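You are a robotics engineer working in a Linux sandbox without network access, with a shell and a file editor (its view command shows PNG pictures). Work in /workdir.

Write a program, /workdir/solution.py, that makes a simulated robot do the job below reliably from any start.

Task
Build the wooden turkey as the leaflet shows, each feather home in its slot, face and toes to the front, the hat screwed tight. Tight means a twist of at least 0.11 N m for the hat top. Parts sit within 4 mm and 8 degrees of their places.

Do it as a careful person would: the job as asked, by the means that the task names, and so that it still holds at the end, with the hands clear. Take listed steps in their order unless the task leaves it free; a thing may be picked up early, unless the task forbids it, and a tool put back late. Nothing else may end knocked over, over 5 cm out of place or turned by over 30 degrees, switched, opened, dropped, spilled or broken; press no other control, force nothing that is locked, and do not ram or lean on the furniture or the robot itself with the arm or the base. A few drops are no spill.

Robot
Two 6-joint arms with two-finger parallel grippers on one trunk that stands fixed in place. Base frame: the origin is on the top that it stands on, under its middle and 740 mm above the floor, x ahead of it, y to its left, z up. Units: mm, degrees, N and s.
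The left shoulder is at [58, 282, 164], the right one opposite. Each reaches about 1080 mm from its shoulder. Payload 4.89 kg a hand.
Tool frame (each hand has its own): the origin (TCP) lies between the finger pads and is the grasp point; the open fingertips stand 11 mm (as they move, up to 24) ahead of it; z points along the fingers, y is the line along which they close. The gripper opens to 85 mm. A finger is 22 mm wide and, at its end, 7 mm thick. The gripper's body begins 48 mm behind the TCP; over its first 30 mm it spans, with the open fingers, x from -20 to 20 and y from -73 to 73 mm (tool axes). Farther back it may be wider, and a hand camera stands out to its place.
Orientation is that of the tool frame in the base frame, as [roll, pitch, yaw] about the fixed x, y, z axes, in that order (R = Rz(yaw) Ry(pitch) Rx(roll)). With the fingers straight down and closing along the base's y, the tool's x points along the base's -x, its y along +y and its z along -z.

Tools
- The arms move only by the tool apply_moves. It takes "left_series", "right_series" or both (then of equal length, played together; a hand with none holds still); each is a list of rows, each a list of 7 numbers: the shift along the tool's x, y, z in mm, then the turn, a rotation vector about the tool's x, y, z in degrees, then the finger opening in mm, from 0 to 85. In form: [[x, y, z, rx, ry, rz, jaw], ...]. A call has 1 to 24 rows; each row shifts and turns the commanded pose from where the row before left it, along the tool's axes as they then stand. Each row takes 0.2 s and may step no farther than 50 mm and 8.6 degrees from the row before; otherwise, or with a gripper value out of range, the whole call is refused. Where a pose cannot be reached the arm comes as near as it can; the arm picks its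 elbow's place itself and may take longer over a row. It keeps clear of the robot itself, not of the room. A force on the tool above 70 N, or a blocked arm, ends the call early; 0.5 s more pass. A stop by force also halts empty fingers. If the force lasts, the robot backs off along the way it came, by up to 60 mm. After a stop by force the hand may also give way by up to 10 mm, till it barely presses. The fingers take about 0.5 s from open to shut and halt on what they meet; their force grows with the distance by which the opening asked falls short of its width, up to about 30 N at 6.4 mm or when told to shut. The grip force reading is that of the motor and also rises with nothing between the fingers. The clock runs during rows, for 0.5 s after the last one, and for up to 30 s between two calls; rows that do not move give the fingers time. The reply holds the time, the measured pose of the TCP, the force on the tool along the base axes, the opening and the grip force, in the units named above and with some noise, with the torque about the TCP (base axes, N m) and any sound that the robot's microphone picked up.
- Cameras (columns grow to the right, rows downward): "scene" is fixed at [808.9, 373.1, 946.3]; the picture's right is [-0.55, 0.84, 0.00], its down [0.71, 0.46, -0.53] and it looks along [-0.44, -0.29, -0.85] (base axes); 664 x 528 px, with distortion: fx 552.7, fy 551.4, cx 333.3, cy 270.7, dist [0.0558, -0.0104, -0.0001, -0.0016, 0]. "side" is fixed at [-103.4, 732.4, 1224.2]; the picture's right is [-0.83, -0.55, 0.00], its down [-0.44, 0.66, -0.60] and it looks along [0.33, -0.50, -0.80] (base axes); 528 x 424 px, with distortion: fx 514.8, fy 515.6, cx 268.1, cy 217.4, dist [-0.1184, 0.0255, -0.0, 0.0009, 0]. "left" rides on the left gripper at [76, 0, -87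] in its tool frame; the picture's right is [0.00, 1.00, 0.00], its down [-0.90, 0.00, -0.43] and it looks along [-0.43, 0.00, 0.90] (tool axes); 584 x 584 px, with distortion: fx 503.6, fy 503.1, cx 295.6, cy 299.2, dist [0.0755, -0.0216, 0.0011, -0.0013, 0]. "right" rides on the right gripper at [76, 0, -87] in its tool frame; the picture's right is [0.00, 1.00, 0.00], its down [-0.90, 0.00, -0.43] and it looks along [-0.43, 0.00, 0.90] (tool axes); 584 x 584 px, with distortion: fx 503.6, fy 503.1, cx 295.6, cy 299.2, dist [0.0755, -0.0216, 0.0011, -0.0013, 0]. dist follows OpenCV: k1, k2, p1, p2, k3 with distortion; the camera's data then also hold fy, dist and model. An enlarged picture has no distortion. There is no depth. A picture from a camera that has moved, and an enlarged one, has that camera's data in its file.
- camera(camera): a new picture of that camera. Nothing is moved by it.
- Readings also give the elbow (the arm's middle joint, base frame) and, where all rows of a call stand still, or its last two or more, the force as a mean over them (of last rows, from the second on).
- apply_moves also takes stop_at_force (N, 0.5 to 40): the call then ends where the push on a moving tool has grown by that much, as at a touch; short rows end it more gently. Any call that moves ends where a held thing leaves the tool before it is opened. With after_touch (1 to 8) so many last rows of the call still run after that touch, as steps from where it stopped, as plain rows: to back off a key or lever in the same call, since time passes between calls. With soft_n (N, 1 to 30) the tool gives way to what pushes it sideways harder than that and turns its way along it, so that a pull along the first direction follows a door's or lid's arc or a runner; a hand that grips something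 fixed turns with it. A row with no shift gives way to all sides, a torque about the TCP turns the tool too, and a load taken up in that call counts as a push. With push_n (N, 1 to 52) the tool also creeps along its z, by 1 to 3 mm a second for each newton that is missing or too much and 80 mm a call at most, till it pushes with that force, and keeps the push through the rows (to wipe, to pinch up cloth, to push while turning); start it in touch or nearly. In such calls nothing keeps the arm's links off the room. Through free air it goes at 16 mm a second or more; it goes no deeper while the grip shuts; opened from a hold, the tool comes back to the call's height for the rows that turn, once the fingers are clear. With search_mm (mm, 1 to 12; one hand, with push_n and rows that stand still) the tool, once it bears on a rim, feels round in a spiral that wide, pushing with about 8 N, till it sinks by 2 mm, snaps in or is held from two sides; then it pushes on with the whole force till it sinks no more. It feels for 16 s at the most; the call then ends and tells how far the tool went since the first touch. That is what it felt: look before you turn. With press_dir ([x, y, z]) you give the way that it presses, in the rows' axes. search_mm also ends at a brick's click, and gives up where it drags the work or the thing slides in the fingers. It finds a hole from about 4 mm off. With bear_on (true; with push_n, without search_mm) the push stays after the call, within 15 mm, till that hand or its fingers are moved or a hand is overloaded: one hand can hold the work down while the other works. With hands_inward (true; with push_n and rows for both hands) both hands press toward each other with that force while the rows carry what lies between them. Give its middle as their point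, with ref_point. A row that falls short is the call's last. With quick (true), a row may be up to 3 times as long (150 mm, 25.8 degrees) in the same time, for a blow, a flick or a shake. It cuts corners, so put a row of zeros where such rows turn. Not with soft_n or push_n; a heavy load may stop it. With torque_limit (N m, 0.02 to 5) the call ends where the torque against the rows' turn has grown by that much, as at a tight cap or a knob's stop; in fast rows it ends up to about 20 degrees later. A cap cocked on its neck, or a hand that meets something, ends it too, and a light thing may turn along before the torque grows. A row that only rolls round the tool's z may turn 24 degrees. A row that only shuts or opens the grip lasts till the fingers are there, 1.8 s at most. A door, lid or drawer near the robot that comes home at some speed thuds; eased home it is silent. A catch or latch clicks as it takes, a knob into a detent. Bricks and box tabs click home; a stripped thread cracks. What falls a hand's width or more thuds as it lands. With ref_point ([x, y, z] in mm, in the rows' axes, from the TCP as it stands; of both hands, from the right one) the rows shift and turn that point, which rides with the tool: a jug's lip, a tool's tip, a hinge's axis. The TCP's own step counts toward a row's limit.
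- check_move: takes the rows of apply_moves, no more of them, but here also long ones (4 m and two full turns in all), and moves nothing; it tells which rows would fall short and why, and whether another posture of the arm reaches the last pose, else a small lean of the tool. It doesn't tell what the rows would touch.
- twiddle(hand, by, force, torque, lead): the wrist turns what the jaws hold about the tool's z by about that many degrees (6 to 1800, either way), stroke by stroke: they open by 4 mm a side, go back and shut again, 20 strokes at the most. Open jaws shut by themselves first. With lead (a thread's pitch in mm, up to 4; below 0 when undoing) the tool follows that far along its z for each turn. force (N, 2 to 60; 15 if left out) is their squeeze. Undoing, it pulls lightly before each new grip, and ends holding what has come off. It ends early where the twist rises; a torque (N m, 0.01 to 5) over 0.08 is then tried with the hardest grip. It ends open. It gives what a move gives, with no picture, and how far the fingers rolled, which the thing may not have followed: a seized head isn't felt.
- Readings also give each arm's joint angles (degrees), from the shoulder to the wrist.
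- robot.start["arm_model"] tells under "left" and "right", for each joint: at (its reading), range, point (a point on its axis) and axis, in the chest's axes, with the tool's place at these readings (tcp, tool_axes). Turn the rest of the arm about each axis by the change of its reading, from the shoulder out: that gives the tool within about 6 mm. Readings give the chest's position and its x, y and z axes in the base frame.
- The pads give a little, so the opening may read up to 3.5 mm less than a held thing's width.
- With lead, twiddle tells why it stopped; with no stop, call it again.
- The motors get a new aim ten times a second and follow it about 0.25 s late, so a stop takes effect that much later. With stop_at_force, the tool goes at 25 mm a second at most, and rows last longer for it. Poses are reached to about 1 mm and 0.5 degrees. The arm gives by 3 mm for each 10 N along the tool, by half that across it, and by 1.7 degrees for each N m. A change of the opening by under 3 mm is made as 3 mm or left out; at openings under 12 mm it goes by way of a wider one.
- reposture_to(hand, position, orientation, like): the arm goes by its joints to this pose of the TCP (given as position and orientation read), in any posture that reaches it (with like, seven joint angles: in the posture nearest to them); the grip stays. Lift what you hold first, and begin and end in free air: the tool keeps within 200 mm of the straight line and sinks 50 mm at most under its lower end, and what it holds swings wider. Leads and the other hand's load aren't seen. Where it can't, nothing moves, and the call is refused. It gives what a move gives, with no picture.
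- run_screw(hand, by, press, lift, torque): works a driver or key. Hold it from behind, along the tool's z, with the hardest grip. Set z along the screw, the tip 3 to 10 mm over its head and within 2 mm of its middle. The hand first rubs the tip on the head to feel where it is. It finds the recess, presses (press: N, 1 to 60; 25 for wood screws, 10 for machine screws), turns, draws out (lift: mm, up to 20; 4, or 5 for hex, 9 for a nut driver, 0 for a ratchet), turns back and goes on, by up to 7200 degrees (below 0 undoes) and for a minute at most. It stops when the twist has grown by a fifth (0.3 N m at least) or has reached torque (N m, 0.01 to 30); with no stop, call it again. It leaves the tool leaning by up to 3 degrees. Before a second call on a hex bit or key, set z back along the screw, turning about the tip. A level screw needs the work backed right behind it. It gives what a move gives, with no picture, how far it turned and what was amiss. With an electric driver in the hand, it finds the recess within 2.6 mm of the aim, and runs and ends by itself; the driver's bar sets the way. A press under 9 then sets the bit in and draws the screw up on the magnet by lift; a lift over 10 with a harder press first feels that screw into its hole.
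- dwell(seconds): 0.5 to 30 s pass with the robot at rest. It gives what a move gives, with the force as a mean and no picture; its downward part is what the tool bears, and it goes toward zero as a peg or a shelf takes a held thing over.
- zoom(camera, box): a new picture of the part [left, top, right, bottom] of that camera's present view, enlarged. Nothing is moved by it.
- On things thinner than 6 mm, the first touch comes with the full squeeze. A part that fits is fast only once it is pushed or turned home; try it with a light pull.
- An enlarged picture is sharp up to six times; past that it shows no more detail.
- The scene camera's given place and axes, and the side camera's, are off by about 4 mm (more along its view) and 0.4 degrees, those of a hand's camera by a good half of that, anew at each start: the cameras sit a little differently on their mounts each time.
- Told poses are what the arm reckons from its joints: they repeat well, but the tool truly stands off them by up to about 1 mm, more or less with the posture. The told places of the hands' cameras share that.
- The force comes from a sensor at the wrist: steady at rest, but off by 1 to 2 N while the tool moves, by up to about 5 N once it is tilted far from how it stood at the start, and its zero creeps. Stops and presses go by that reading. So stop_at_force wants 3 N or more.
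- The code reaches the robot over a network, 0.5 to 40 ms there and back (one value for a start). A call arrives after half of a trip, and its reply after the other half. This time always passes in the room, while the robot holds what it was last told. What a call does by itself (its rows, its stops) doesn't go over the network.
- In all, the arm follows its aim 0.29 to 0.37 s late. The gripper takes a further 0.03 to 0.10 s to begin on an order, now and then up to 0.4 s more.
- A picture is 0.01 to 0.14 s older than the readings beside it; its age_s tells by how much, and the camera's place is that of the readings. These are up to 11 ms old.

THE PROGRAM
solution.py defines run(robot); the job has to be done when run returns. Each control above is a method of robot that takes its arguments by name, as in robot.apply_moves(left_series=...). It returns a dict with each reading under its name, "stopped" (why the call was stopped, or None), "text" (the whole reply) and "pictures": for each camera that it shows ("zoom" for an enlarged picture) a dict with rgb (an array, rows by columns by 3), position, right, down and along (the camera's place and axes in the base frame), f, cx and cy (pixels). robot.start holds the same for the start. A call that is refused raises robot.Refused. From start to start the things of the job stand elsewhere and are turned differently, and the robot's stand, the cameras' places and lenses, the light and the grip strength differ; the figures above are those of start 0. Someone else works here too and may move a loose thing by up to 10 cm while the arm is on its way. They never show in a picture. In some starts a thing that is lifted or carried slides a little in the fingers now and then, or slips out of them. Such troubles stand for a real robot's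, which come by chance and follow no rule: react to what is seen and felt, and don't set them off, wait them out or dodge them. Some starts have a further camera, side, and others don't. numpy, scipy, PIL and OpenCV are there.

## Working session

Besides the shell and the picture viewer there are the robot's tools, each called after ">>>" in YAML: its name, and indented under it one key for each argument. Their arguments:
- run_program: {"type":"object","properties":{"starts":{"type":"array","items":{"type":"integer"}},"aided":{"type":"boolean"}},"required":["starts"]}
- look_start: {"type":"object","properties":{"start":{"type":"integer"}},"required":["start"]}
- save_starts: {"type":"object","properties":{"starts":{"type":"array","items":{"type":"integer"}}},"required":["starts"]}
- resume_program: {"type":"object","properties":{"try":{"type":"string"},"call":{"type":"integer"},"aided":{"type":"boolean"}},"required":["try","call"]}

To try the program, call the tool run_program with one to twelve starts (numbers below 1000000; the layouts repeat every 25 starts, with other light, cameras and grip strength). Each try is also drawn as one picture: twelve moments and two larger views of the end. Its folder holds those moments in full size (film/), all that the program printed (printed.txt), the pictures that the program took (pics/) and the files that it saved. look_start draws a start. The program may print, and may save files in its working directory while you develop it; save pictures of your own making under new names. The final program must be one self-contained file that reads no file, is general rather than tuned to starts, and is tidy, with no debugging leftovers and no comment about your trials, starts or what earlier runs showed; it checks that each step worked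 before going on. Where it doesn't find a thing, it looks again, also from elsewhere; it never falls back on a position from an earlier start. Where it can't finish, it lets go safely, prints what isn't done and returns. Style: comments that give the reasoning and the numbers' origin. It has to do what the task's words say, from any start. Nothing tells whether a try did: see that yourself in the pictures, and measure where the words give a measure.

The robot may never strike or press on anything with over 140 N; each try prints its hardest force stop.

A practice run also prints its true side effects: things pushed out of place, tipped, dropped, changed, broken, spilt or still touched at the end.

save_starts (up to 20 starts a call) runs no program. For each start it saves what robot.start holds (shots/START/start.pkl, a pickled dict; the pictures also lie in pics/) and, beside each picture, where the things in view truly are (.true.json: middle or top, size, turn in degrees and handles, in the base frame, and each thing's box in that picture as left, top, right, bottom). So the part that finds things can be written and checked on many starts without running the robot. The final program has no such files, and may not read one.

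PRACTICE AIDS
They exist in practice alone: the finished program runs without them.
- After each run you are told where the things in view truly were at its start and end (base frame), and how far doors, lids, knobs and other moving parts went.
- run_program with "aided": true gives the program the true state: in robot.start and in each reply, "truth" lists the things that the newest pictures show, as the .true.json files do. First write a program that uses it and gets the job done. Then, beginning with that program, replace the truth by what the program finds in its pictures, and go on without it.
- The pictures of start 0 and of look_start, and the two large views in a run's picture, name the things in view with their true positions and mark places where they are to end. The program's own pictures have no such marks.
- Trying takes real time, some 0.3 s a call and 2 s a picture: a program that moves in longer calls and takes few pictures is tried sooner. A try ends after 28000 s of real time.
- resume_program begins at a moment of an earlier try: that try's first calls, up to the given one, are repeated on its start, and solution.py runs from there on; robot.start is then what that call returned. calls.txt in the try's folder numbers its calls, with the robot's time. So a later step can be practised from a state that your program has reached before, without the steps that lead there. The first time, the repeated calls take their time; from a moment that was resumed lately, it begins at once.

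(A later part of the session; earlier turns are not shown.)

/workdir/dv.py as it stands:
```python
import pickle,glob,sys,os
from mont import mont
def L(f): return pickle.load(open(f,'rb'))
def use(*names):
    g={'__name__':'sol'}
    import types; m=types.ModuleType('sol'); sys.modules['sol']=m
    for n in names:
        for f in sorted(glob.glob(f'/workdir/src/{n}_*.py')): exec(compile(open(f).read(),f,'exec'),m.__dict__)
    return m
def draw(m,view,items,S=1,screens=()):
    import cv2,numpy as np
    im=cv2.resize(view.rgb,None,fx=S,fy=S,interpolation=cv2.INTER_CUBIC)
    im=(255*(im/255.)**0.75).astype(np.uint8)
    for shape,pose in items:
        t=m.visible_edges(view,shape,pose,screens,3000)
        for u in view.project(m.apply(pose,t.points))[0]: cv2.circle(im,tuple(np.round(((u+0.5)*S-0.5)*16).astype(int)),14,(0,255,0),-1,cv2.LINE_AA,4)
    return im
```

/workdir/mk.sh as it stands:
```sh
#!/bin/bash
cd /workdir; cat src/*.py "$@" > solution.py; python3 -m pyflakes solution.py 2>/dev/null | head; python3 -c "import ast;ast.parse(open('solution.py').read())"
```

```bash
cd /workdir && ls runs | tail -20 && ls runs/050_start22 && cat runs/050_start22/printed.txt && ls runs/050_start22/pics | wc -l && wc -l src/*.py
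```

```text
042_start13
042_start14
042_start15
042_start16
042_start17
042_start18
043_start16
044_start16
045_start16
046_start16
047_start16
048_start16
049_start16
050_start19
050_start20
050_start21
050_start22
050_start23
050_start24
050_start41
calls.txt
film
film.png
pics
printed.txt
solution.py
Trying again: the short cream feather did not go in.
Trying again: the left arm did not get through: stopped in row 6 (left hand): the held thing left the tool; the commanded pose is now the measured one.
Trying again: there is no way yet to mount the wings.
Trying again: there is no way yet to mount the wings.
Trying again: there is no way yet to mount the wings.
Trying again: there is no way yet to mount the wings.
Trying again: there is no way yet to mount the wings.
Trying again: there is no way yet to mount the wings.
Trying again: there is no way yet to mount the wings.
Trying again: there is no way yet to mount the wings.
Trying again: there is no way yet to mount the wings.
Trying again: the wings is not where it was.
Trying again: there is no way yet to mount the wings.
Trying again: there is no way yet to mount the wings.
Not done: wings, collar, head, brim, hat.
880
    88 src/a_head.py
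    98 src/b_kin.py
   111 src/c_shapes.py
   184 src/d_things.py
   134 src/d_z_robot.py
   213 src/e_vision.py
   225 src/f_search.py
   140 src/g_clear.py
   174 src/h_rig.py
   213 src/i_scene.py
   391 src/j_plan.py
   157 src/k_job.py
   406 src/l_build.py
  2534 total
```

View /workdir/runs/050_start22/film.png

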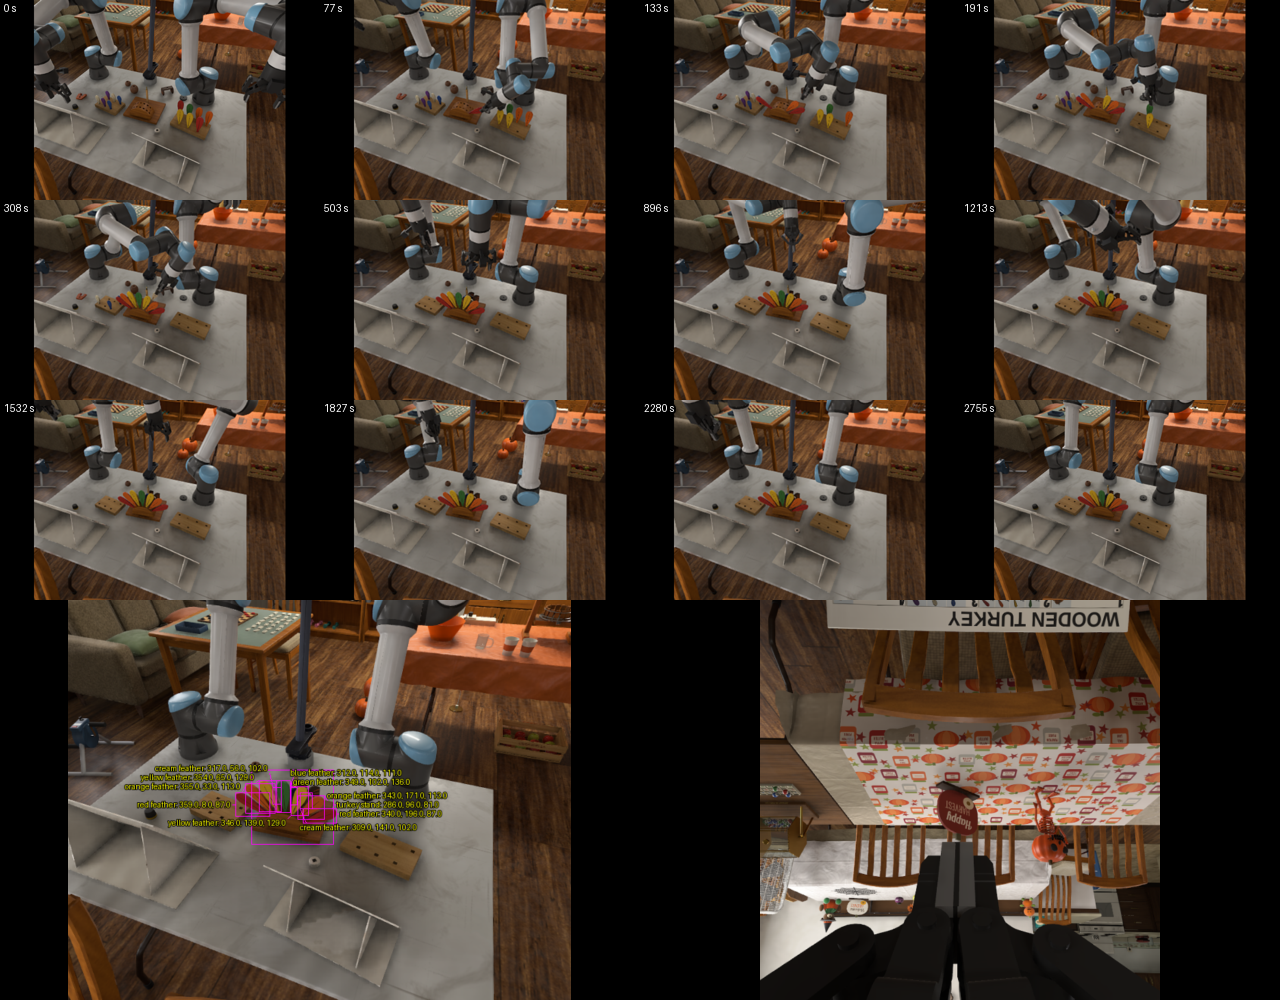

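```bash
cd /workdir && grep -n "left the tool" runs/050_start22/calls.txt | cut -c1-300; sed -n '1,3p' runs/050_start22/calls.txt | cut -c1-250; cat vw.py; ls runs/050_start22/pics | sed -n '330,420p' | tr '\n' ' '
```

```text
1 1.4 s apply_moves
2 3.2 s apply_moves
3 6.0 s apply_moves
from dv import *
m=use(*'abcdefghijkl'); globals().update({k:v for k,v in vars(m).items() if not k.startswith('__')})
np.set_printoptions(precision=2,suppress=True,linewidth=160)
KINDS={k.name:k for k in (STAND,LONG_RACK,SHORT_RACK,LEAFLET,COLOUR_CARD,FEET,BODY,WINGS,COLLAR,HEAD,BRIM,HAT,*FEATHERS)}
def RUN(r):
    a,_,b=str(r).partition('_'); return glob.glob(f'/workdir/runs/{int(a):03d}_'+(f'start{b}' if b else '*'))[0]
def LV(r,n):
    d=L(f'{RUN(r)}/view{int(n):04d}.pkl'); P=d['pose']
    v=View(cv2.imdecode(d['rgb'],1),d['f'],d['centre'],P)
    v.white=d['white']; dp=cv2.imdecode(d['depth'],-1).astype(np.float32); dp[dp>60000]=np.inf; v.depth=dp; v.d=d; v.n=int(n)
    v.things=[(KINDS[n],p,c,b) for n,p,c,b in d['things']]; return v
def nums(r): return sorted(int(f[-8:-4]) for f in glob.glob(RUN(r)+'/view*.pkl'))
def overlay(v,S=1,on=True):
    it=[(k.shape,p) for k,p,c,b in v.things]
    im=draw(m,v,it if on else [],S,it); im=np.ascontiguousarray(im); cv2.putText(im,str(v.n),(4,22),0,0.7,(255,0,0),2); return im
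class FakeRobot:
    class Refused(Exception): pass
def builder(r,n):
    """A Builder with the state saved at that call, for offline planning."""
    s=n if isinstance(n,dict) else L(f'{RUN(r)}/state{int(n):04d}.pkl'); rb=FakeRobot(); st={'pictures':{}}
    for h in HANDS:
        a=s['arms'][h]; P=a.get('pose',a.get('aim')); q=a.get('joints'); q=inverse(h,P) if q is None else q
        C=P@(a['mount'] if 'mount' in a else a['camera'][0])
        st.update({h+'_position':P[:3,3],h+'_orientation':Rotation.from_matrix(P[:3,:3]).as_euler('xyz',degrees=True),h+'_joint angles':np.insert(q,2,0),h+'_grip_width':a.get('width',a['load_width'] if a['load'] is not None else a['jaw']),h+'_contact_force':[0,0,0],h+'_torque':[0,0,0]})
        st['pictures'][h]=dict(rgb=np.zeros((584,584,3)),f=503.6,cx=292,cy=292,position=C[:3,3],right=C[:3,0],down=C[:3,1],along=C[:3,2])
    rb.start=st; B=Builder(rb); T=B.scene.things; K={t.kind.name:t.kind for t in T}
    ref=lambda c: None if c is None else B.rig.arms[c] if isinstance(c,str) else T[c]
    for t,x in zip(T,s['things']): t.kind,t.local,t.carrier,t.built,t.missing=K[x[0]],x[1],ref(x[2]),x[3],x[4]
    for t,f in zip(T,s.get('fallen',())): t.fallen=f
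    B.scene.region,B.surveys=s['region'],s['surveys']
    for a in B.arms:
        a.__dict__.update({k:v for k,v in s['arms'][a.hand].items() if k in('jaw','lens','load','load_width','tries','unsure','way_out')}); a.load=ref(a.load)
    return B
if __name__=='__main__':
    r=sys.argv[1]; ims=[overlay(LV(r,n.rstrip('-')),1,not n.endswith('-')) for n in sys.argv[2:]]
    n=len(ims); mont(ims,'v/a.png',n if n<4 else 3 if n<7 else 4,None if n<4 else 480 if n<7 else 380,1.0)
423_zoom.png 425_right.json 425_right.png 428_right.json 428_right.png 433_right.json 433_right.png 434_zoom.json 434_zoom.png 436_right.json 436_right.png 437_zoom.json 437_zoom.png 439_right.json 439_right.png 440_zoom.json 440_zoom.png 444_left.json 444_left.png 445_zoom.json 445_zoom.png 447_left.json 447_left.png 449_left.json 449_left.png 454_left.json 454_left.png 456_left.json 456_left.png 458_left.json 458_left.png 460_right.json 460_right.png 462_right.json 462_right.png 464_right.json 464_right.png 466_right.json 466_right.png 468_right.json 468_right.png 471_left.json 471_left.png 472_zoom.json 472_zoom.png 475_right.json 475_right.png 476_zoom.json 476_zoom.png 478_right.json 478_right.png 479_zoom.json 479_zoom.png 482_right.json 482_right.png 483_zoom.json 483_zoom.png 485_right.json 485_right.png 486_zoom.json 486_zoom.png 488_right.json 488_right.png 489_zoom.json 489_zoom.png 492_left.json 492_left.png 493_zoom.json 493_zoom.png 496_left.json 496_left.png 499_left.json 499_left.png 501_left.json 501_left.png 503_left.json 503_left.png 505_left.json 505_left.png 507_right.json 507_right.png 509_right.json 509_right.png 511_right.json 511_right.png 513_right.json 513_right.png 515_right.json 515_right.png 518_left.json 518_left.png 
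```

```bash
cd /workdir && cat src/l_build.py
```

```text
# ---------------------------------------------------------------- building

HOME = 3.3  # a part that stops farther out of its seat than this has not gone in; 4 mm are allowed
TIGHT = 0.16  # N m; the 0.11 that is asked, and a margin for the torque reading's noise of 0.02
LEAD = 1.0  # the stud's thread is M6
SHOWING = shift(440, 110, 470) @ DOWN  # where the left hand holds a thing up to the right one's camera
PATIENCE = 14  # so many tries are spent on one part


class Builder(Worker):

    def __init__(self, robot):
        super().__init__(robot)
        self.steps = turkey(self.scene.stand)
        self.sought = set()  # what has been looked for since the last part went in
        self.roomy = np.eye(4)  # the stand's pose when the room round it was last weighed up
        self.slides = 0
        self.presses = 0  # how often the part on the post has been pressed down
        self.inspected = False

    def open_seats(self):
        """The seats that are still empty, step by step."""
        filled = {thing.built for thing in self.scene.things}
        steps = [[seat for seat in step if seat.name not in filled] for step in self.steps]
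        return [step for step in steps if step]

    # Looking at the work

    def check_site(self, arm, thing):
        """Looks at a thing that is about to be touched, and at what stands round it."""
        views, before = [self.rig.look(arm)], thing.pose
        # With a tilted grip, the camera may see only a corner of what the hand is over.
        look = self.scene.follow if self.scene.share_seen(thing.base, views[0]) > 0.15 else self.scene.may_be_there
        if not look(thing.base, views):
            thing.base.missing = True
            raise Setback(f"the {thing.base.kind.name} is not where it was")
        if max(gap(before, thing.pose)) > 12:
            thing.missing = thing.fallen  # it may also lie otherwise than it seemed
            raise Setback(f"the {thing.base.kind.name} has been moved")
        for stray in self.scene.strays(views[0], [thing.base, *self.sought]):
            stray.missing = True
            raise Setback(f"the {stray.kind.name} is not where it was")
        return views

    def show(self, arm):
        """Lets the other hand look from the side at how a thing has slid and turned between the pads."""
        thing, viewer = arm.load, self.idle(arm)
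        flip = np.eye(4) if arm.hand == "left" else MIRROR
        self.travel(arm, flip @ SHOWING @ flip)
        self.travel(viewer, flip @ aimed_at(apply(SHOWING, [0, 0, 40]), 300, 90, 70) @ flip)
        if gap(arm.pose, flip @ SHOWING @ flip)[0] > 20:
            raise Setback("the arms were in each other's way")
        fingers = Shape(gripper_solids(arm.opening)[:4])
        nearby = np.vstack([thing.corners, apply(arm.pose, block((-30, 30), (0,), (-25, 45)))])
        views = [self.rig.look(viewer, nearby, masked=False)]
        # With the fingers measured in the same picture, the errors of the two arms cancel.
        tool = fit_pose(fingers, arm.pose, views, [1.5, 0.1, 1.5, 0.1, 0.3, 0.1], [(thing.kind.shape, thing.pose)]).pose
        shape, screens = thing.kind.shape, [(fingers, tool)]
        starts = [tool @ thing.local] + [
            slide_onto_edges(shape, tool @ thing.local, views, screens, 15, tool @ turn(x=90), range(low, low + 30, 3))
            for low in (-45, -15, 15)]
        fit = best_of(fit_pose(shape, start, views, [4, 0.05, 4, 0.1, 6, 0.1], screens, frame=tool) for start in starts)
        if fit.match > 0.3:
            thing.local = inv(tool) @ fit.pose
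        arm.unsure = False

    def sight(self, arm, seat):
        """Measures the held thing and its seat in the same pictures, so that the camera's errors cancel."""
        thing, carrier = arm.load, seat.carrier
        views = self.check_site(arm, carrier) if carrier else [self.rig.look(arm)]
        mouth = apply(seat.at(seat.entry), thing.kind.shape.middle * [1, 1, 0] + block((-25, 25), (-25, 25), (0,)))
        views.append(self.rig.look(arm, np.vstack([thing.corners, mouth])))
        # One camera tells badly how far off a thing is and how it leans, so these are taken from the grip.
        doubt = [0.6, 0.5, 0.05, 0.6, 0.1, 0.7] if thing.kind in FEATHERS else [2, 0.5, 0.01, 0.05, 0.05, 3]
        fit = fit_pose(thing.kind.shape, thing.pose, views, doubt, self.scene.screens([thing]), 3.0, 0.2, arm.pose)
        if arm.tries == 1 and (fit.match < 0.25 or gap(fit.pose, thing.pose)[0] > 3.5):
            arm.unsure = True
            raise Setback(f"the {thing.kind.name} has shifted in the fingers")
        thing.put(fit.pose, arm)
        if carrier:
            fit = fit_pose(carrier.kind.shape, carrier.pose, views, [3, 3, 0.3, 0.1, 0.1, 1.5],
                           self.scene.screens([carrier]), 2.5, 0.2)
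            carrier.put(fit.pose)

    def confirm(self, thing, seat, views, within=HOME):
        """Tells whether the views show a thing in a seat, and notes whether it is home, within so many mm."""
        heights = np.arange(0, seat.entry + 1, 5)
        fit = self.scene.in_seat(thing, [seat.at(height) for height in heights[:4]], views)
        if fit.match < SURE:
            fit = self.scene.in_seat(thing, [seat.at(height) for height in heights], views)
        if fit.match > FOUND:
            height = seat.height_of(fit.pose)
            thing.put(seat.at(0 if height < within else height), seat.carrier)
            thing.built = seat.name if height < within and (thing.built or not seat.screwed) else None
        return fit.match > FOUND

    def look_for(self, thing):
        """Looks for a thing where it was, then round about there, then all over the table."""
        self.sought.add(thing)
        scene, shape = self.scene, thing.kind.shape
        if thing.base.local is not None:
            views = self.look_down_on(thing.middle, shape.radius + NUDGE / 2, best_lean=45 if thing.carrier else 0)
            if thing.carrier:
                seat = Seat(thing.kind, thing.carrier, thing.local)
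                seat = next((seat for step in self.steps for seat in step if seat.kind is thing.kind
                             and gap(seat.at(0), thing.pose)[0] < 5), seat)
                if scene.follow(thing.base, views[:1]) and self.confirm(thing, seat, views):
                    return
            elif not thing.fallen and scene.follow(thing, views):
                return
            thing.built, thing.fallen = None, thing in scene.feathers or thing in scene.parts.values()
            if self.find(thing, views, thing.middle[:2] + [[-2 * NUDGE], [2 * NUDGE]]):
                return
        views = [view for arm in self.arms for view in self.survey(arm)]
        if self.find(thing, views, TABLE) and thing in scene.racks:
            scene.sort_feathers(thing, views)

    # Taking and putting

    def back_out(self, arm):
        """Notes what the fingers have lost, and leaves a tight place by the way the hand came in."""
        if arm.load and arm.width < arm.load_width - 3:
            thing, arm.load = arm.load, None
            thing.put(on_table(*thing.middle[:2]) @ thing.kind.rests[-1])
            thing.missing = thing.fallen = True
            self.sought.discard(thing)
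            self.rig.set_jaw(arm, OPEN)
        if arm.way_out:
            out, clear = arm.way_out
            self.rig.glide(arm, shift(*out * max((clear - arm.pose)[:3, 3] @ out, 0)) @ arm.pose)
            arm.way_out = None

    def reach(self, plan):
        """Brings the open fingers close above a thing, looking from higher up and again from there."""
        arm, thing, grip, rig = plan.arm, plan.thing, plan.grip, self.rig
        arm.jaw, way, kind = plan.opening, way_to_grip(thing, grip), thing.kind
        arm.misses += [way[0], way[0] @ turn(z=180)]
        self.travel(arm, way[-1], way[:1])
        arm.way_out = thing.out, way[-1]
        views = self.check_site(arm, thing)
        if thing.carrier in self.scene.racks:
            self.scene.sort_feathers(thing.carrier, views)
            thing.missing = self.scene.in_seat(thing, [thing.pose], views).match < GONE
            if thing.missing or thing.kind is not kind:
                raise Setback(f"the {kind.name} is not in that hole")
        tips = apply(thing.pose @ grip.tool, np.vstack(pad_solids(plan.opening))) @ thing.out
        height = min((thing.corners @ thing.out).max() - tips.min() + 10, HOVER)
        rig.glide(arm, shift(*height * thing.out) @ thing.pose @ grip.tool)
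        self.check_site(arm, thing)

    def enclose(self, plan):
        """Brings the open fingers round a thing."""
        self.reach(plan)
        if self.rig.feel(plan.arm, plan.thing.pose @ plan.grip.tool) > 3:
            plan.thing.missing = True
            raise Setback(f"the fingers met something on their way to the {plan.thing.kind.name}")

    def grasp(self, plan):
        self.enclose(plan)
        self.rig.set_jaw(plan.arm, 0)
        if abs(plan.arm.width - plan.grip.width) > 4:
            self.rig.set_jaw(plan.arm, plan.opening)
            plan.thing.missing = True
            raise Setback(f"the fingers missed the {plan.thing.kind.name}")
        plan.arm.misses.clear()

    def pick(self, plan):
        arm, thing = plan.arm, plan.thing
        self.grasp(plan)
        arm.load, arm.load_width, arm.tries = thing, arm.width, 0
        arm.unsure = plan.seat.carrier is not None and (thing.fallen or plan.grip.cost >= POOR)
        thing.carrier, thing.local = arm, inv(plan.grip.tool)
        self.back_out(arm)

    def slide(self, plan):
        """Drags the stand over the table."""
        arm, stand = plan.arm, plan.thing
        self.roomy, self.slides = np.eye(4), self.slides + 1
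        self.grasp(plan)
        # It takes some 11 N; much more means that the stand has met something.
        self.rig.feel(arm, plan.seat.at(0) @ plan.grip.tool, 30)
        stand.put(settled(STAND.shape, arm.pose @ inv(plan.grip.tool)))
        stand.missing = True
        self.rig.set_jaw(arm, plan.opening)

    def press_down(self, plan):
        """Frees a part that hangs cocked on the post; the fingertips meet its high side first."""
        self.reach(plan)
        plan.thing.missing = True
        self.rig.feel(plan.arm, shift(z=-10) @ plan.thing.pose @ plan.grip.tool, 2 * PUSH)

    def drag(self, plan):
        """Draws a thing over the table; the pads' rubber holds it better than the table does."""
        arm, thing = plan.arm, plan.thing
        step = (plan.seat.at(0) - thing.pose)[:3, 3]
        self.reach(plan)
        thing.missing = True
        self.rig.feel(arm, shift(z=-8) @ thing.pose @ plan.grip.tool)
        self.rig.press(arm, straight(arm.pose, shift(*step) @ arm.pose, 5.0), Z)
        thing.local = shift(*step) @ thing.pose

    def sink(self, arm, seat, height):
        """Lowers the held thing into its seat, down to that height if it can. Returns where it ended."""
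        def push(force, start=None):
            left = seat.height_of(arm.load.pose) - height
            if left > 1:  # a thing that can be taken all the way is pushed till it bears
                goal = shift(*-(left + (0 if height else 4)) * seat.out) @ (arm.pose if start is None else start)
                self.rig.feel(arm, goal, force, start)
            return seat.height_of(arm.load.pose)

        out = push(TOUCH, seat.at(seat.height_of(arm.load.pose)) @ inv(arm.load.local))
        # A feather would turn in the fingers rather than slide over the rim.
        for rim in seat.rims if seat.name and seat.kind not in FEATHERS else ():
            # The hat's thread begins 3.5 mm inside it; there it stops till it is turned.
            if rim - (1.7 if seat.screwed else 3.5) < out < rim + 3.5:
                self.rig.press(arm, [arm.pose] * 2, seat.out, search_mm=3)
                out = push(TOUCH)
        return push(PUSH) if out < seat.rims[-1] - 3.5 and not seat.screwed else out

    def insert(self, arm, seat):
        thing, rig = arm.load, self.rig
        arm.tries += 1

        def tool_at(height):
            return seat.at(height) @ inv(thing.local)

        sweep = [tool_at(0) @ turn(z=roll) for roll in (-70, 70) if seat.screwed]
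        self.travel(arm, tool_at(seat.entry + STAND_OFF), [tool_at(seat.spare), *sweep])
        arm.way_out = seat.out, tool_at(seat.entry + STAND_OFF)
        for height in (12, 9):
            self.sight(arm, seat)
            tool = inv(thing.local)
            release = Planner(self.scene, [arm]).release_height(arm.hand, thing, tool, arm.load_width, seat, 0)
            if release is None or postures_at(arm.hand, seat, tool) is None:
                raise Setback(f"there is no room to put in the {thing.kind.name} as it is held")
            rig.glide(arm, tool_at(seat.entry + height))
        out = self.sink(arm, seat, release[0])
        if out > (seat.entry - 1.7 if seat.screwed else seat.spare + HOME) or arm.width < arm.load_width - 3:
            arm.unsure = True
            raise Setback(f"the {thing.kind.name} did not go in")
        arm.load = None
        thing.put(seat.at(0), seat.carrier)
        thing.missing = True
        # What is not set down squarely on its foot may roll or topple.
        squarely = thing.kind not in FEATHERS and not thing.fallen and seat.pose[2, 2] > 0.9
        thing.fallen = not (seat.carrier or squarely)
        if seat.screwed:
            return self.screw(arm, thing, seat)
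        rig.set_jaw(arm, arm.load_width + LET_GO)
        self.back_out(arm)
        if seat.carrier:
            # Seen from the end, heights tell badly. What was felt to go home need only still be there;
            # what seems to sit high gets another look from the side.
            views = self.check_site(arm, thing) + [rig.look(arm, thing.corners)]
            self.confirm(thing, seat, views, 3 * HOME if abs(out) < HOME else HOME)
            thing.missing = seat.height_of(thing.pose) > 1 or thing.missing

    def screw(self, arm, hat, seat):
        """Screws down the hat, round which the fingers stand, till it holds the twist."""
        hat.missing = True
        for _ in range(6):  # the thread is some 6 turns long
            self.rig.twiddle(arm, 900, TIGHT, LEAD)
            views = self.check_site(arm, hat) + [self.rig.look(arm, hat.corners)]
            if not self.confirm(hat, seat, views, 1.5 * HOME):
                hat.missing = True
                raise Setback("the hat has come off the stud")
            if self.rig.holds_twist(arm, TIGHT - 0.02):
                if seat.height_of(hat.pose) < HOME:
                    hat.built = seat.name
                    return self.back_out(arm)
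                self.rig.twiddle(arm, -360, TIGHT * 2, -LEAD)  # it binds too early: free it and start anew
        raise Setback("the hat does not get tight")

    # The job

    def inspect(self):
        """Looks the finished turkey over; what is not in its seat any more counts as missing."""
        scene = self.scene
        views = self.look_down_on(scene.stand.middle, 170)
        scene.follow(scene.stand, views[:1])
        for thing in scene.riders(scene.stand):
            if scene.shows_well(thing, views[0]):
                thing.missing = scene.in_seat(thing, [thing.pose], views).match < GONE
        self.inspected = True

    def advance(self, whim):
        """Does the next thing that the job calls for. Tells whether all is done."""
        scene = self.scene
        for arm in self.arms:
            self.back_out(arm)
        if not self.surveys:
            self.look_round()
        wanted = [seat.kind for step in self.open_seats()[:1] for seat in step]
        due = [thing for thing in scene.things if thing.kind in wanted]
        needed = [scene.stand, *due, *(thing.base for thing in due)]
        for thing in scene.things:
            if thing.missing and (thing in needed or thing not in self.sought):
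                self.look_for(thing)
        if scene.stand.missing:
            raise Setback("the stand is not to be seen")
        if not self.open_seats():
            done = self.inspected
            if not done:
                self.inspect()
            return done
        step, planner = self.open_seats()[0], Planner(scene, self.arms, whim)
        holder = next((arm for arm in self.arms if arm.load), None)
        slide = None
        if not holder and step[0].kind in FEATHERS and self.slides < 4 and max(gap(self.roomy, scene.stand.pose)) > 5:
            slide, self.roomy = planner.slide_for_room(), scene.stand.pose
        if holder:
            self.put_down(holder, planner, step)
        elif slide:
            self.slide(slide)
        else:
            self.fetch(planner, step)
        return False

    def put_down(self, arm, planner, seats):
        """Takes the held thing to one of the seats, or else to where it can be gripped anew."""
        thing = arm.load
        if arm.unsure:
            self.show(arm)
        choices = chain([seat.turns() for seat in seats if seat.kind is thing.kind and arm.tries < 4],
                        planner.stops_for(thing) if arm.tries < 7 else [],
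                        *(planner.spots_for(thing, rest) for rest in thing.kind.rests[::-1]))
        seat = next(filter(None, (planner.seat_for_load(arm, choice) for choice in choices)), None)
        if seat is None:
            raise Setback(f"there is no place to put the {thing.kind.name}")
        self.insert(arm, seat)

    def fetch(self, planner, step):
        """Takes a part to one of the step's seats, if need be by way of a stop."""
        def parts(seat):
            return [thing for thing in self.scene.known()
                    if thing.kind is seat.kind and not (thing.built or thing.missing or thing.base.missing)]

        def plans():
            for worst, seat in product((POOR, math.inf), step):
                # How the square hole of a part is turned shows well only once it stands upright.
                ready = [thing for thing in parts(seat) if thing.kind in FEATHERS or thing.pose[2, 2] > 0.9]
                yield planner.best(ready, seat.turns(), worst)
                for thing in parts(seat):
                    yield planner.by_way_of(thing, planner.stops_for(thing), seat.turns(), worst)
            for thing in (thing for seat in step for thing in parts(seat) if not thing.carrier):
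                yield from planner.ways_out_of_corner(thing)

        for thing in parts(step[0]) if step[0].kind not in FEATHERS else ():
            if thing.carrier and step[0].screwed:
                if plan := planner.best([thing], step):
                    self.enclose(plan)
                    return self.screw(plan.arm, thing, step[0])
            elif thing.carrier and self.presses < 2 and (plan := planner.press_on(thing)):
                self.presses += 1
                return self.press_down(plan)
        plan = next(filter(None, plans()), None)
        if plan is None:
            for thing in parts(step[0]):
                if not thing.carrier and (plan := planner.drag_out(thing)):
                    return self.drag(plan)
                thing.missing = True  # it may lie otherwise than it seemed
            for arm in self.arms:
                arm.misses.clear()  # with nothing else left, the grips that were given up get another chance
            raise Setback(f"there is no way yet to mount the {step[0].name}")
        self.presses = 0
        self.pick(plan)
        if plan.arm.unsure:
            self.show(plan.arm)
        self.insert(plan.arm, plan.seat)

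    def build(self):
        """Works till the turkey is finished, or one part has used up its tries."""
        tries, fewest = 0, math.inf
        while tries < PATIENCE:
            try:
                if self.advance(whim=0.7 * tries):
                    return
            except (Setback, ValueError) as setback:  # a picture that shows next to nothing may break a fit
                print(f"Trying again: {setback}.")
            left = sum(map(len, self.open_seats()))
            tries += 1
            if left < fewest:
                tries, fewest = 0, left
                self.sought.clear()

    def leave(self):
        """Sets down what is still held, and takes both hands up and away."""
        for arm in self.arms:
            for whim in range(PATIENCE):
                with suppress(Setback):
                    self.back_out(arm)
                    if arm.load:
                        self.put_down(arm, Planner(self.scene, self.arms, whim), [])
            with suppress(Setback):
                self.back_out(arm)
                self.park(arm, self.idle(arm).balls)


def run(robot):
    builder = Builder(robot)
    builder.build()
    builder.leave()
    left = [seat.name for step in builder.open_seats() for seat in step]
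    print("Not done: " + ", ".join(left) + "." if left else "The turkey is built and its hat is tight.")
```

```bash
cd /workdir && awk '$2>480 && $2<700' runs/050_start22/calls.txt | awk '{printf "%s:%s:%s ", $1,$2,substr($4,1,3)}'; echo; cat mont.py; cat rs.sh; cat devlog.py | head -80
```

```text
344:485.6:app 345:485.6:cam 346:485.7:zoo 347:502.8:app 348:502.8:cam 349:502.9:zoo 350:527.5:app 351:527.5:cam 352:527.5:zoo 353:560.1:app 354:560.1:cam 355:561.9:app 356:561.9:cam 357:564.6:app 358:564.6:cam 359:567.4:app 360:567.4:cam 361:569.1:app 362:569.1:cam 363:572.3:app 364:572.3:cam 365:574.2:app 366:574.2:cam 367:577.0:app 368:577.0:cam 369:579.7:app 370:579.7:cam 371:581.7:app 372:581.7:cam 373:602.2:app 374:602.2:cam 375:602.3:zoo 376:622.8:app 377:622.8:cam 378:622.8:zoo 379:649.5:app 380:650.6:app 381:650.6:cam 382:650.6:zoo 383:682.8:app 384:682.8:cam 385:685.5:app 386:685.5:cam 387:687.3:app 388:690.2:app 389:692.1:app 390:694.2:app 391:694.2:cam 392:694.2:zoo 
import sys,pickle,numpy as np,cv2
from PIL import Image
def load(f):
    return pickle.load(open(f,'rb'))['rgb'] if f.endswith('.pkl') else np.array(Image.open(f).convert('RGB'))
def mont(ims,out,n=3,sz=None,gamma=1.0):
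    h,w=ims[0].shape[:2]
    if sz: w,h=sz,int(h*sz/w)
    ims=[cv2.resize(i,(w,h),interpolation=cv2.INTER_AREA if i.shape[1]>w else cv2.INTER_CUBIC) for i in ims]
    while len(ims)%n: ims.append(ims[0]*0)
    m=np.vstack([np.hstack(ims[k:k+n]) for k in range(0,len(ims),n)])
    if gamma!=1: m=(255*(m/255.)**gamma).astype(np.uint8)
    Image.fromarray(m).save(out)
if __name__=='__main__':
    n=int(sys.argv[2]); sz=int(sys.argv[3]); g=float(sys.argv[4])
    mont([load(f) for f in sys.argv[5:]],sys.argv[1],n,sz or None,g)
#!/bin/bash
# rs.sh RUN[_S] CALL [extras]: solution that resumes from the state saved at that call
cd /workdir; r=$1; case $r in *_*) d=$(printf %03d ${r%_*})_start${r#*_};; *) d=$(printf %03d $r)_*;; esac
f=$(ls runs/$d/state$(printf %04d $2).pkl) || exit 1
python3 -c "print('RESUME=($2,%r)'%open('$f','rb').read())" > /tmp/resume.py; shift; shift; ./mk.sh /tmp/resume.py devlog.py "$@"


# ======== dev logging
import pickle,time as _time,traceback,sys
np.set_printoptions(precision=1,suppress=True,linewidth=200)
G={'n':0,'calls':0,'t':0,'B':None,'cpu':_time.process_time(),'f':open('log.txt','w'),'base':0}
def log(*a): print(f"[{G['calls']} {G['t']:.0f}s]",*a,file=G['f'],flush=True)
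_print=print
def print(*a,**k):
    if 'file' not in k: log('SAY',*a); a=(f"[{G['calls']}]",)+a
    _print(*a,**k)
_call=Rig.call
def call(self,control,**kw):
    r=_call(self,control,**kw); G['calls']+=1; G['t']=r.get('time',G['t']); G['last']=r
    if 'left_position' in r:
        ex=[l for l in r['text'].split('\n') if l.strip() and not l.startswith(('left_','right_','chest','time','head','truth')) and 'joints allow' not in l and not l.startswith(('hardest press','stops so far'))]
        ex=[l.replace('the force on the tool changed by as much as was asked','TOUCH').replace('; the commanded pose is now the measured one','')[:300] for l in ex]
        if ex and control not in('camera','zoom') and not(len(ex)==1 and 'TOUCH' in ex[0]): log('  !',control,' | '.join(ex))
    if r.get('truth'): G['truth']=r['truth']
    return r
Rig.call=call
def state(B):
    T=B.scene.things
    ref=lambda c: None if c is None else c.hand if isinstance(c,Arm) else T.index(c)
    return dict(things=[(t.kind.name,t.local,ref(t.carrier),t.built,t.missing) for t in T],fallen=[t.fallen for t in T],region=B.scene.region,surveys=B.surveys,
      votes={T.index(k):v for k,v in B.scene.votes.items()},
      arms={a.hand:dict(pose=a.pose,joints=a.joints,width=a.width,jaw=a.jaw,lens=a.lens,mount=a.mount,white=a.white,load=ref(a.load),load_width=a.load_width,tries=a.tries,unsure=a.unsure,way_out=a.way_out) for a in B.arms})
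def restore(B,s):
    T=B.scene.things; K={t.kind.name:t.kind for t in T}
    ref=lambda c: None if c is None else B.rig.arms[c] if isinstance(c,str) else T[c]
    for t,(n,l,c,b,m) in zip(T,s['things']): t.kind,t.local,t.carrier,t.built,t.missing=K[n],l,ref(c),b,m
    for t,f in zip(T,s.get('fallen',())): t.fallen=f
    B.scene.region,B.surveys=s['region'],s['surveys']; B.scene.votes={T[k]:v for k,v in s['votes'].items()}
    for a in B.arms:
        a.__dict__.update({k:v for k,v in s['arms'][a.hand].items() if k not in('pose','joints','width','aim','camera')}); a.load=ref(a.load)
        if 'whites' in s: a.white=s['whites'][a.hand]
_look=Rig.look
def look(self,arm,points=None,masked=True):
    v=_look(self,arm,points,masked); v.n=G['calls']; B=G['B']
    d=dict(rgb=cv2.imencode('.jpg',v.rgb,[1,96])[1],f=v.f,centre=v.centre,pose=v.pose,white=v.white,depth=cv2.imencode('.png',np.clip(v.depth,0,65535).astype(np.uint16))[1],hand=arm.hand,tool=arm.pose,width=arm.width,zoom=points is not None,
           things=[(t.kind.name,t.pose,'arm' if isinstance(t.carrier,Arm) else t.carrier and t.carrier.kind.name,t.built) for t in B.scene.known()],truth=G.get('truth'),state=state(B))
    pickle.dump(d,open(f'view{v.n:04d}.pkl','wb')); return v
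Rig.look=look
def wrap(cls,name,show):
    f=getattr(cls,name)
    def g(self,*a,**k):
        pre=show(self,a,None,True)
        r=f(self,*a,**k); s=show(self,a,r,pre)
        if s: log(s)
        return r
    setattr(cls,name,g)
def P3(T): return f"({T[0,3]:.0f},{T[1,3]:.0f},{T[2,3]:.0f};{yaw_of(T):.0f}"+(f" up{T[2,2]:.2f})" if T[2,2]<.99 else ")")
wrap(Scene,'search',lambda s,a,r,p: None if p is True else f" search {a[0].kind.name} {r.match:.2f} {P3(r.pose) if r.pose is not None else ''} views {len(a[1])}")
_scored=Scene.scored
def scored(self,thing,fit,views):
    r=_scored(self,thing,fit,views); G['score']=f'{fit.match:.2f} n{fit.count:.0f} s{r.match:.2f}'; return r
Scene.scored=scored
_fit_pose=fit_pose
def fit_pose(shape,pose,views,doubt,screens=(),reach=4.0,finest=0.25,frame=None):
    r=_fit_pose(shape,pose,views,doubt,screens,reach,finest,frame)
    c=sys._getframe(1); c=c.f_back if c.f_code.co_name=='<genexpr>' else c
    if c.f_code.co_name in('sight','show') and (frame is not None or c.f_code.co_name=='show' or gap(pose,r.pose)[0]>1.5):
        F=pose if frame is None else frame
        log(f"  {c.f_code.co_name} {'thing' if frame is not None else 'other'} {r.match:.2f} n{r.count:.0f}",step_between(F,r.pose@inv(pose)@F),f'tip {gap(pose,r.pose)[0]:.1f}')
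    return r
wrap(Scene,'follow',lambda s,a,r,p: a[0].pose if p is True else f"  follow {a[0].kind.name} {r} {G['score']} {step_between(p,a[0].pose)[[0,1,5]]}")
wrap(Scene,'in_seat',lambda s,a,r,p: None if p is True else f"  in seat {a[0].kind.name} {r.match:.2f} n{r.count:.0f} {step_between(a[1][0],r.pose)}")
wrap(Builder,'show',lambda s,a,r,p: a[0].load.local if p is True else f"  SHOWN {step_between(np.eye(4),a[0].load.local@inv(p))}")
wrap(Builder,'sink',lambda s,a,r,p: None if p is True else f"  sink {a[1].name} to {a[2]:.0f}: {r:.1f}")
wrap(Builder,'look_for',lambda s,a,r,p: log('LOOK FOR',a[0].kind.name) if p is True else f"  looked: missing {a[0].missing} {P3(a[0].pose) if a[0].base.local is not None else ''}")
wrap(Rig,'feel',lambda s,a,r,p: None if p is True else f"  feel short {r:.1f} F {a[0].force}")
wrap(Rig,'holds_twist',lambda s,a,r,p: None if p is True else f"  holds twist {r}")
wrap(Rig,'set_jaw',lambda s,a,r,p: a[0].twist if p is True else f"  jaw {a[1]:.0f} -> {a[0].width} twist before {p:.2f}")
wrap(Worker,'way',lambda s,a,r,p: _time.process_time() if p is True else (f"  way {a[0].hand} {None if r is None else len(r)} {_time.process_time()-p:.1f}s" if r is None or len(r)>3 else None))
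_reach=Builder.reach
def reach(self,plan):
    log('PICK',plan.thing.kind.name,plan.arm.hand,P3(plan.thing.pose),f"for {plan.seat and plan.seat.name} grip cost {plan.grip.cost:.1f} w {plan.grip.width} open {plan.opening} cpu {_time.process_time()-G['cpu']:.0f}"); return _reach(self,plan)
Builder.reach=reach
_advance=Builder.advance
def advance(self,whim):
```

```bash
cd /workdir && awk '$2>400 && $2<490' runs/050_start22/calls.txt | awk '{printf "%s:%s:%s ", $1,$2,substr($4,1,3)}'; echo; ls runs/050_start22/pics | grep png | awk -F_ '$1>=325 && $1<=400' | tr '\n' ' '
```

```text
288:401.1:app 289:403.6:app 290:404.7:app 291:406.4:app 292:406.4:cam 293:406.5:zoo 294:410.9:app 295:410.9:cam 296:412.9:app 297:412.9:cam 298:414.2:app 299:416.2:app 300:418.3:app 301:421.6:app 302:421.6:cam 303:421.7:zoo 304:423.2:app 305:423.2:cam 306:423.3:zoo 307:424.6:app 308:428.5:app 309:429.6:app 310:431.6:app 311:431.6:cam 312:431.8:zoo 313:437.0:app 314:437.0:cam 315:438.6:app 316:438.6:cam 317:441.2:app 318:442.9:app 319:444.8:app 320:446.8:app 321:446.8:cam 322:446.9:zoo 323:448.4:app 324:448.4:cam 325:448.5:zoo 326:449.8:app 327:454.2:app 328:455.3:app 329:457.6:app 330:457.6:cam 331:457.7:zoo 332:462.6:app 333:462.6:cam 334:464.4:app 335:464.4:cam 336:465.9:app 337:467.0:app 338:469.1:app 339:470.8:app 340:472.3:app 341:475.7:app 342:475.7:cam 343:475.8:zoo 344:485.6:app 345:485.6:cam 346:485.7:zoo 
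326_left.png 327_zoom.png 330_left.png 332_left.png 337_left.png 338_zoom.png 340_left.png 341_zoom.png 346_left.png 347_zoom.png 350_left.png 352_left.png 357_left.png 358_zoom.png 360_left.png 361_zoom.png 366_left.png 367_zoom.png 370_left.png 372_left.png 379_left.png 380_zoom.png 382_right.png 383_zoom.png 386_left.png 387_zoom.png 389_right.png 390_zoom.png 393_left.png 395_left.png 397_left.png 399_left.png 
```

```bash
cd /workdir && P=runs/050_start22/pics; python3 mont.py v/a.png 4 420 0.8 $P/367_zoom.png $P/372_left.png $P/379_left.png $P/380_zoom.png $P/382_right.png $P/383_zoom.png $P/387_zoom.png $P/390_zoom.png
```

```text
(no output)
```

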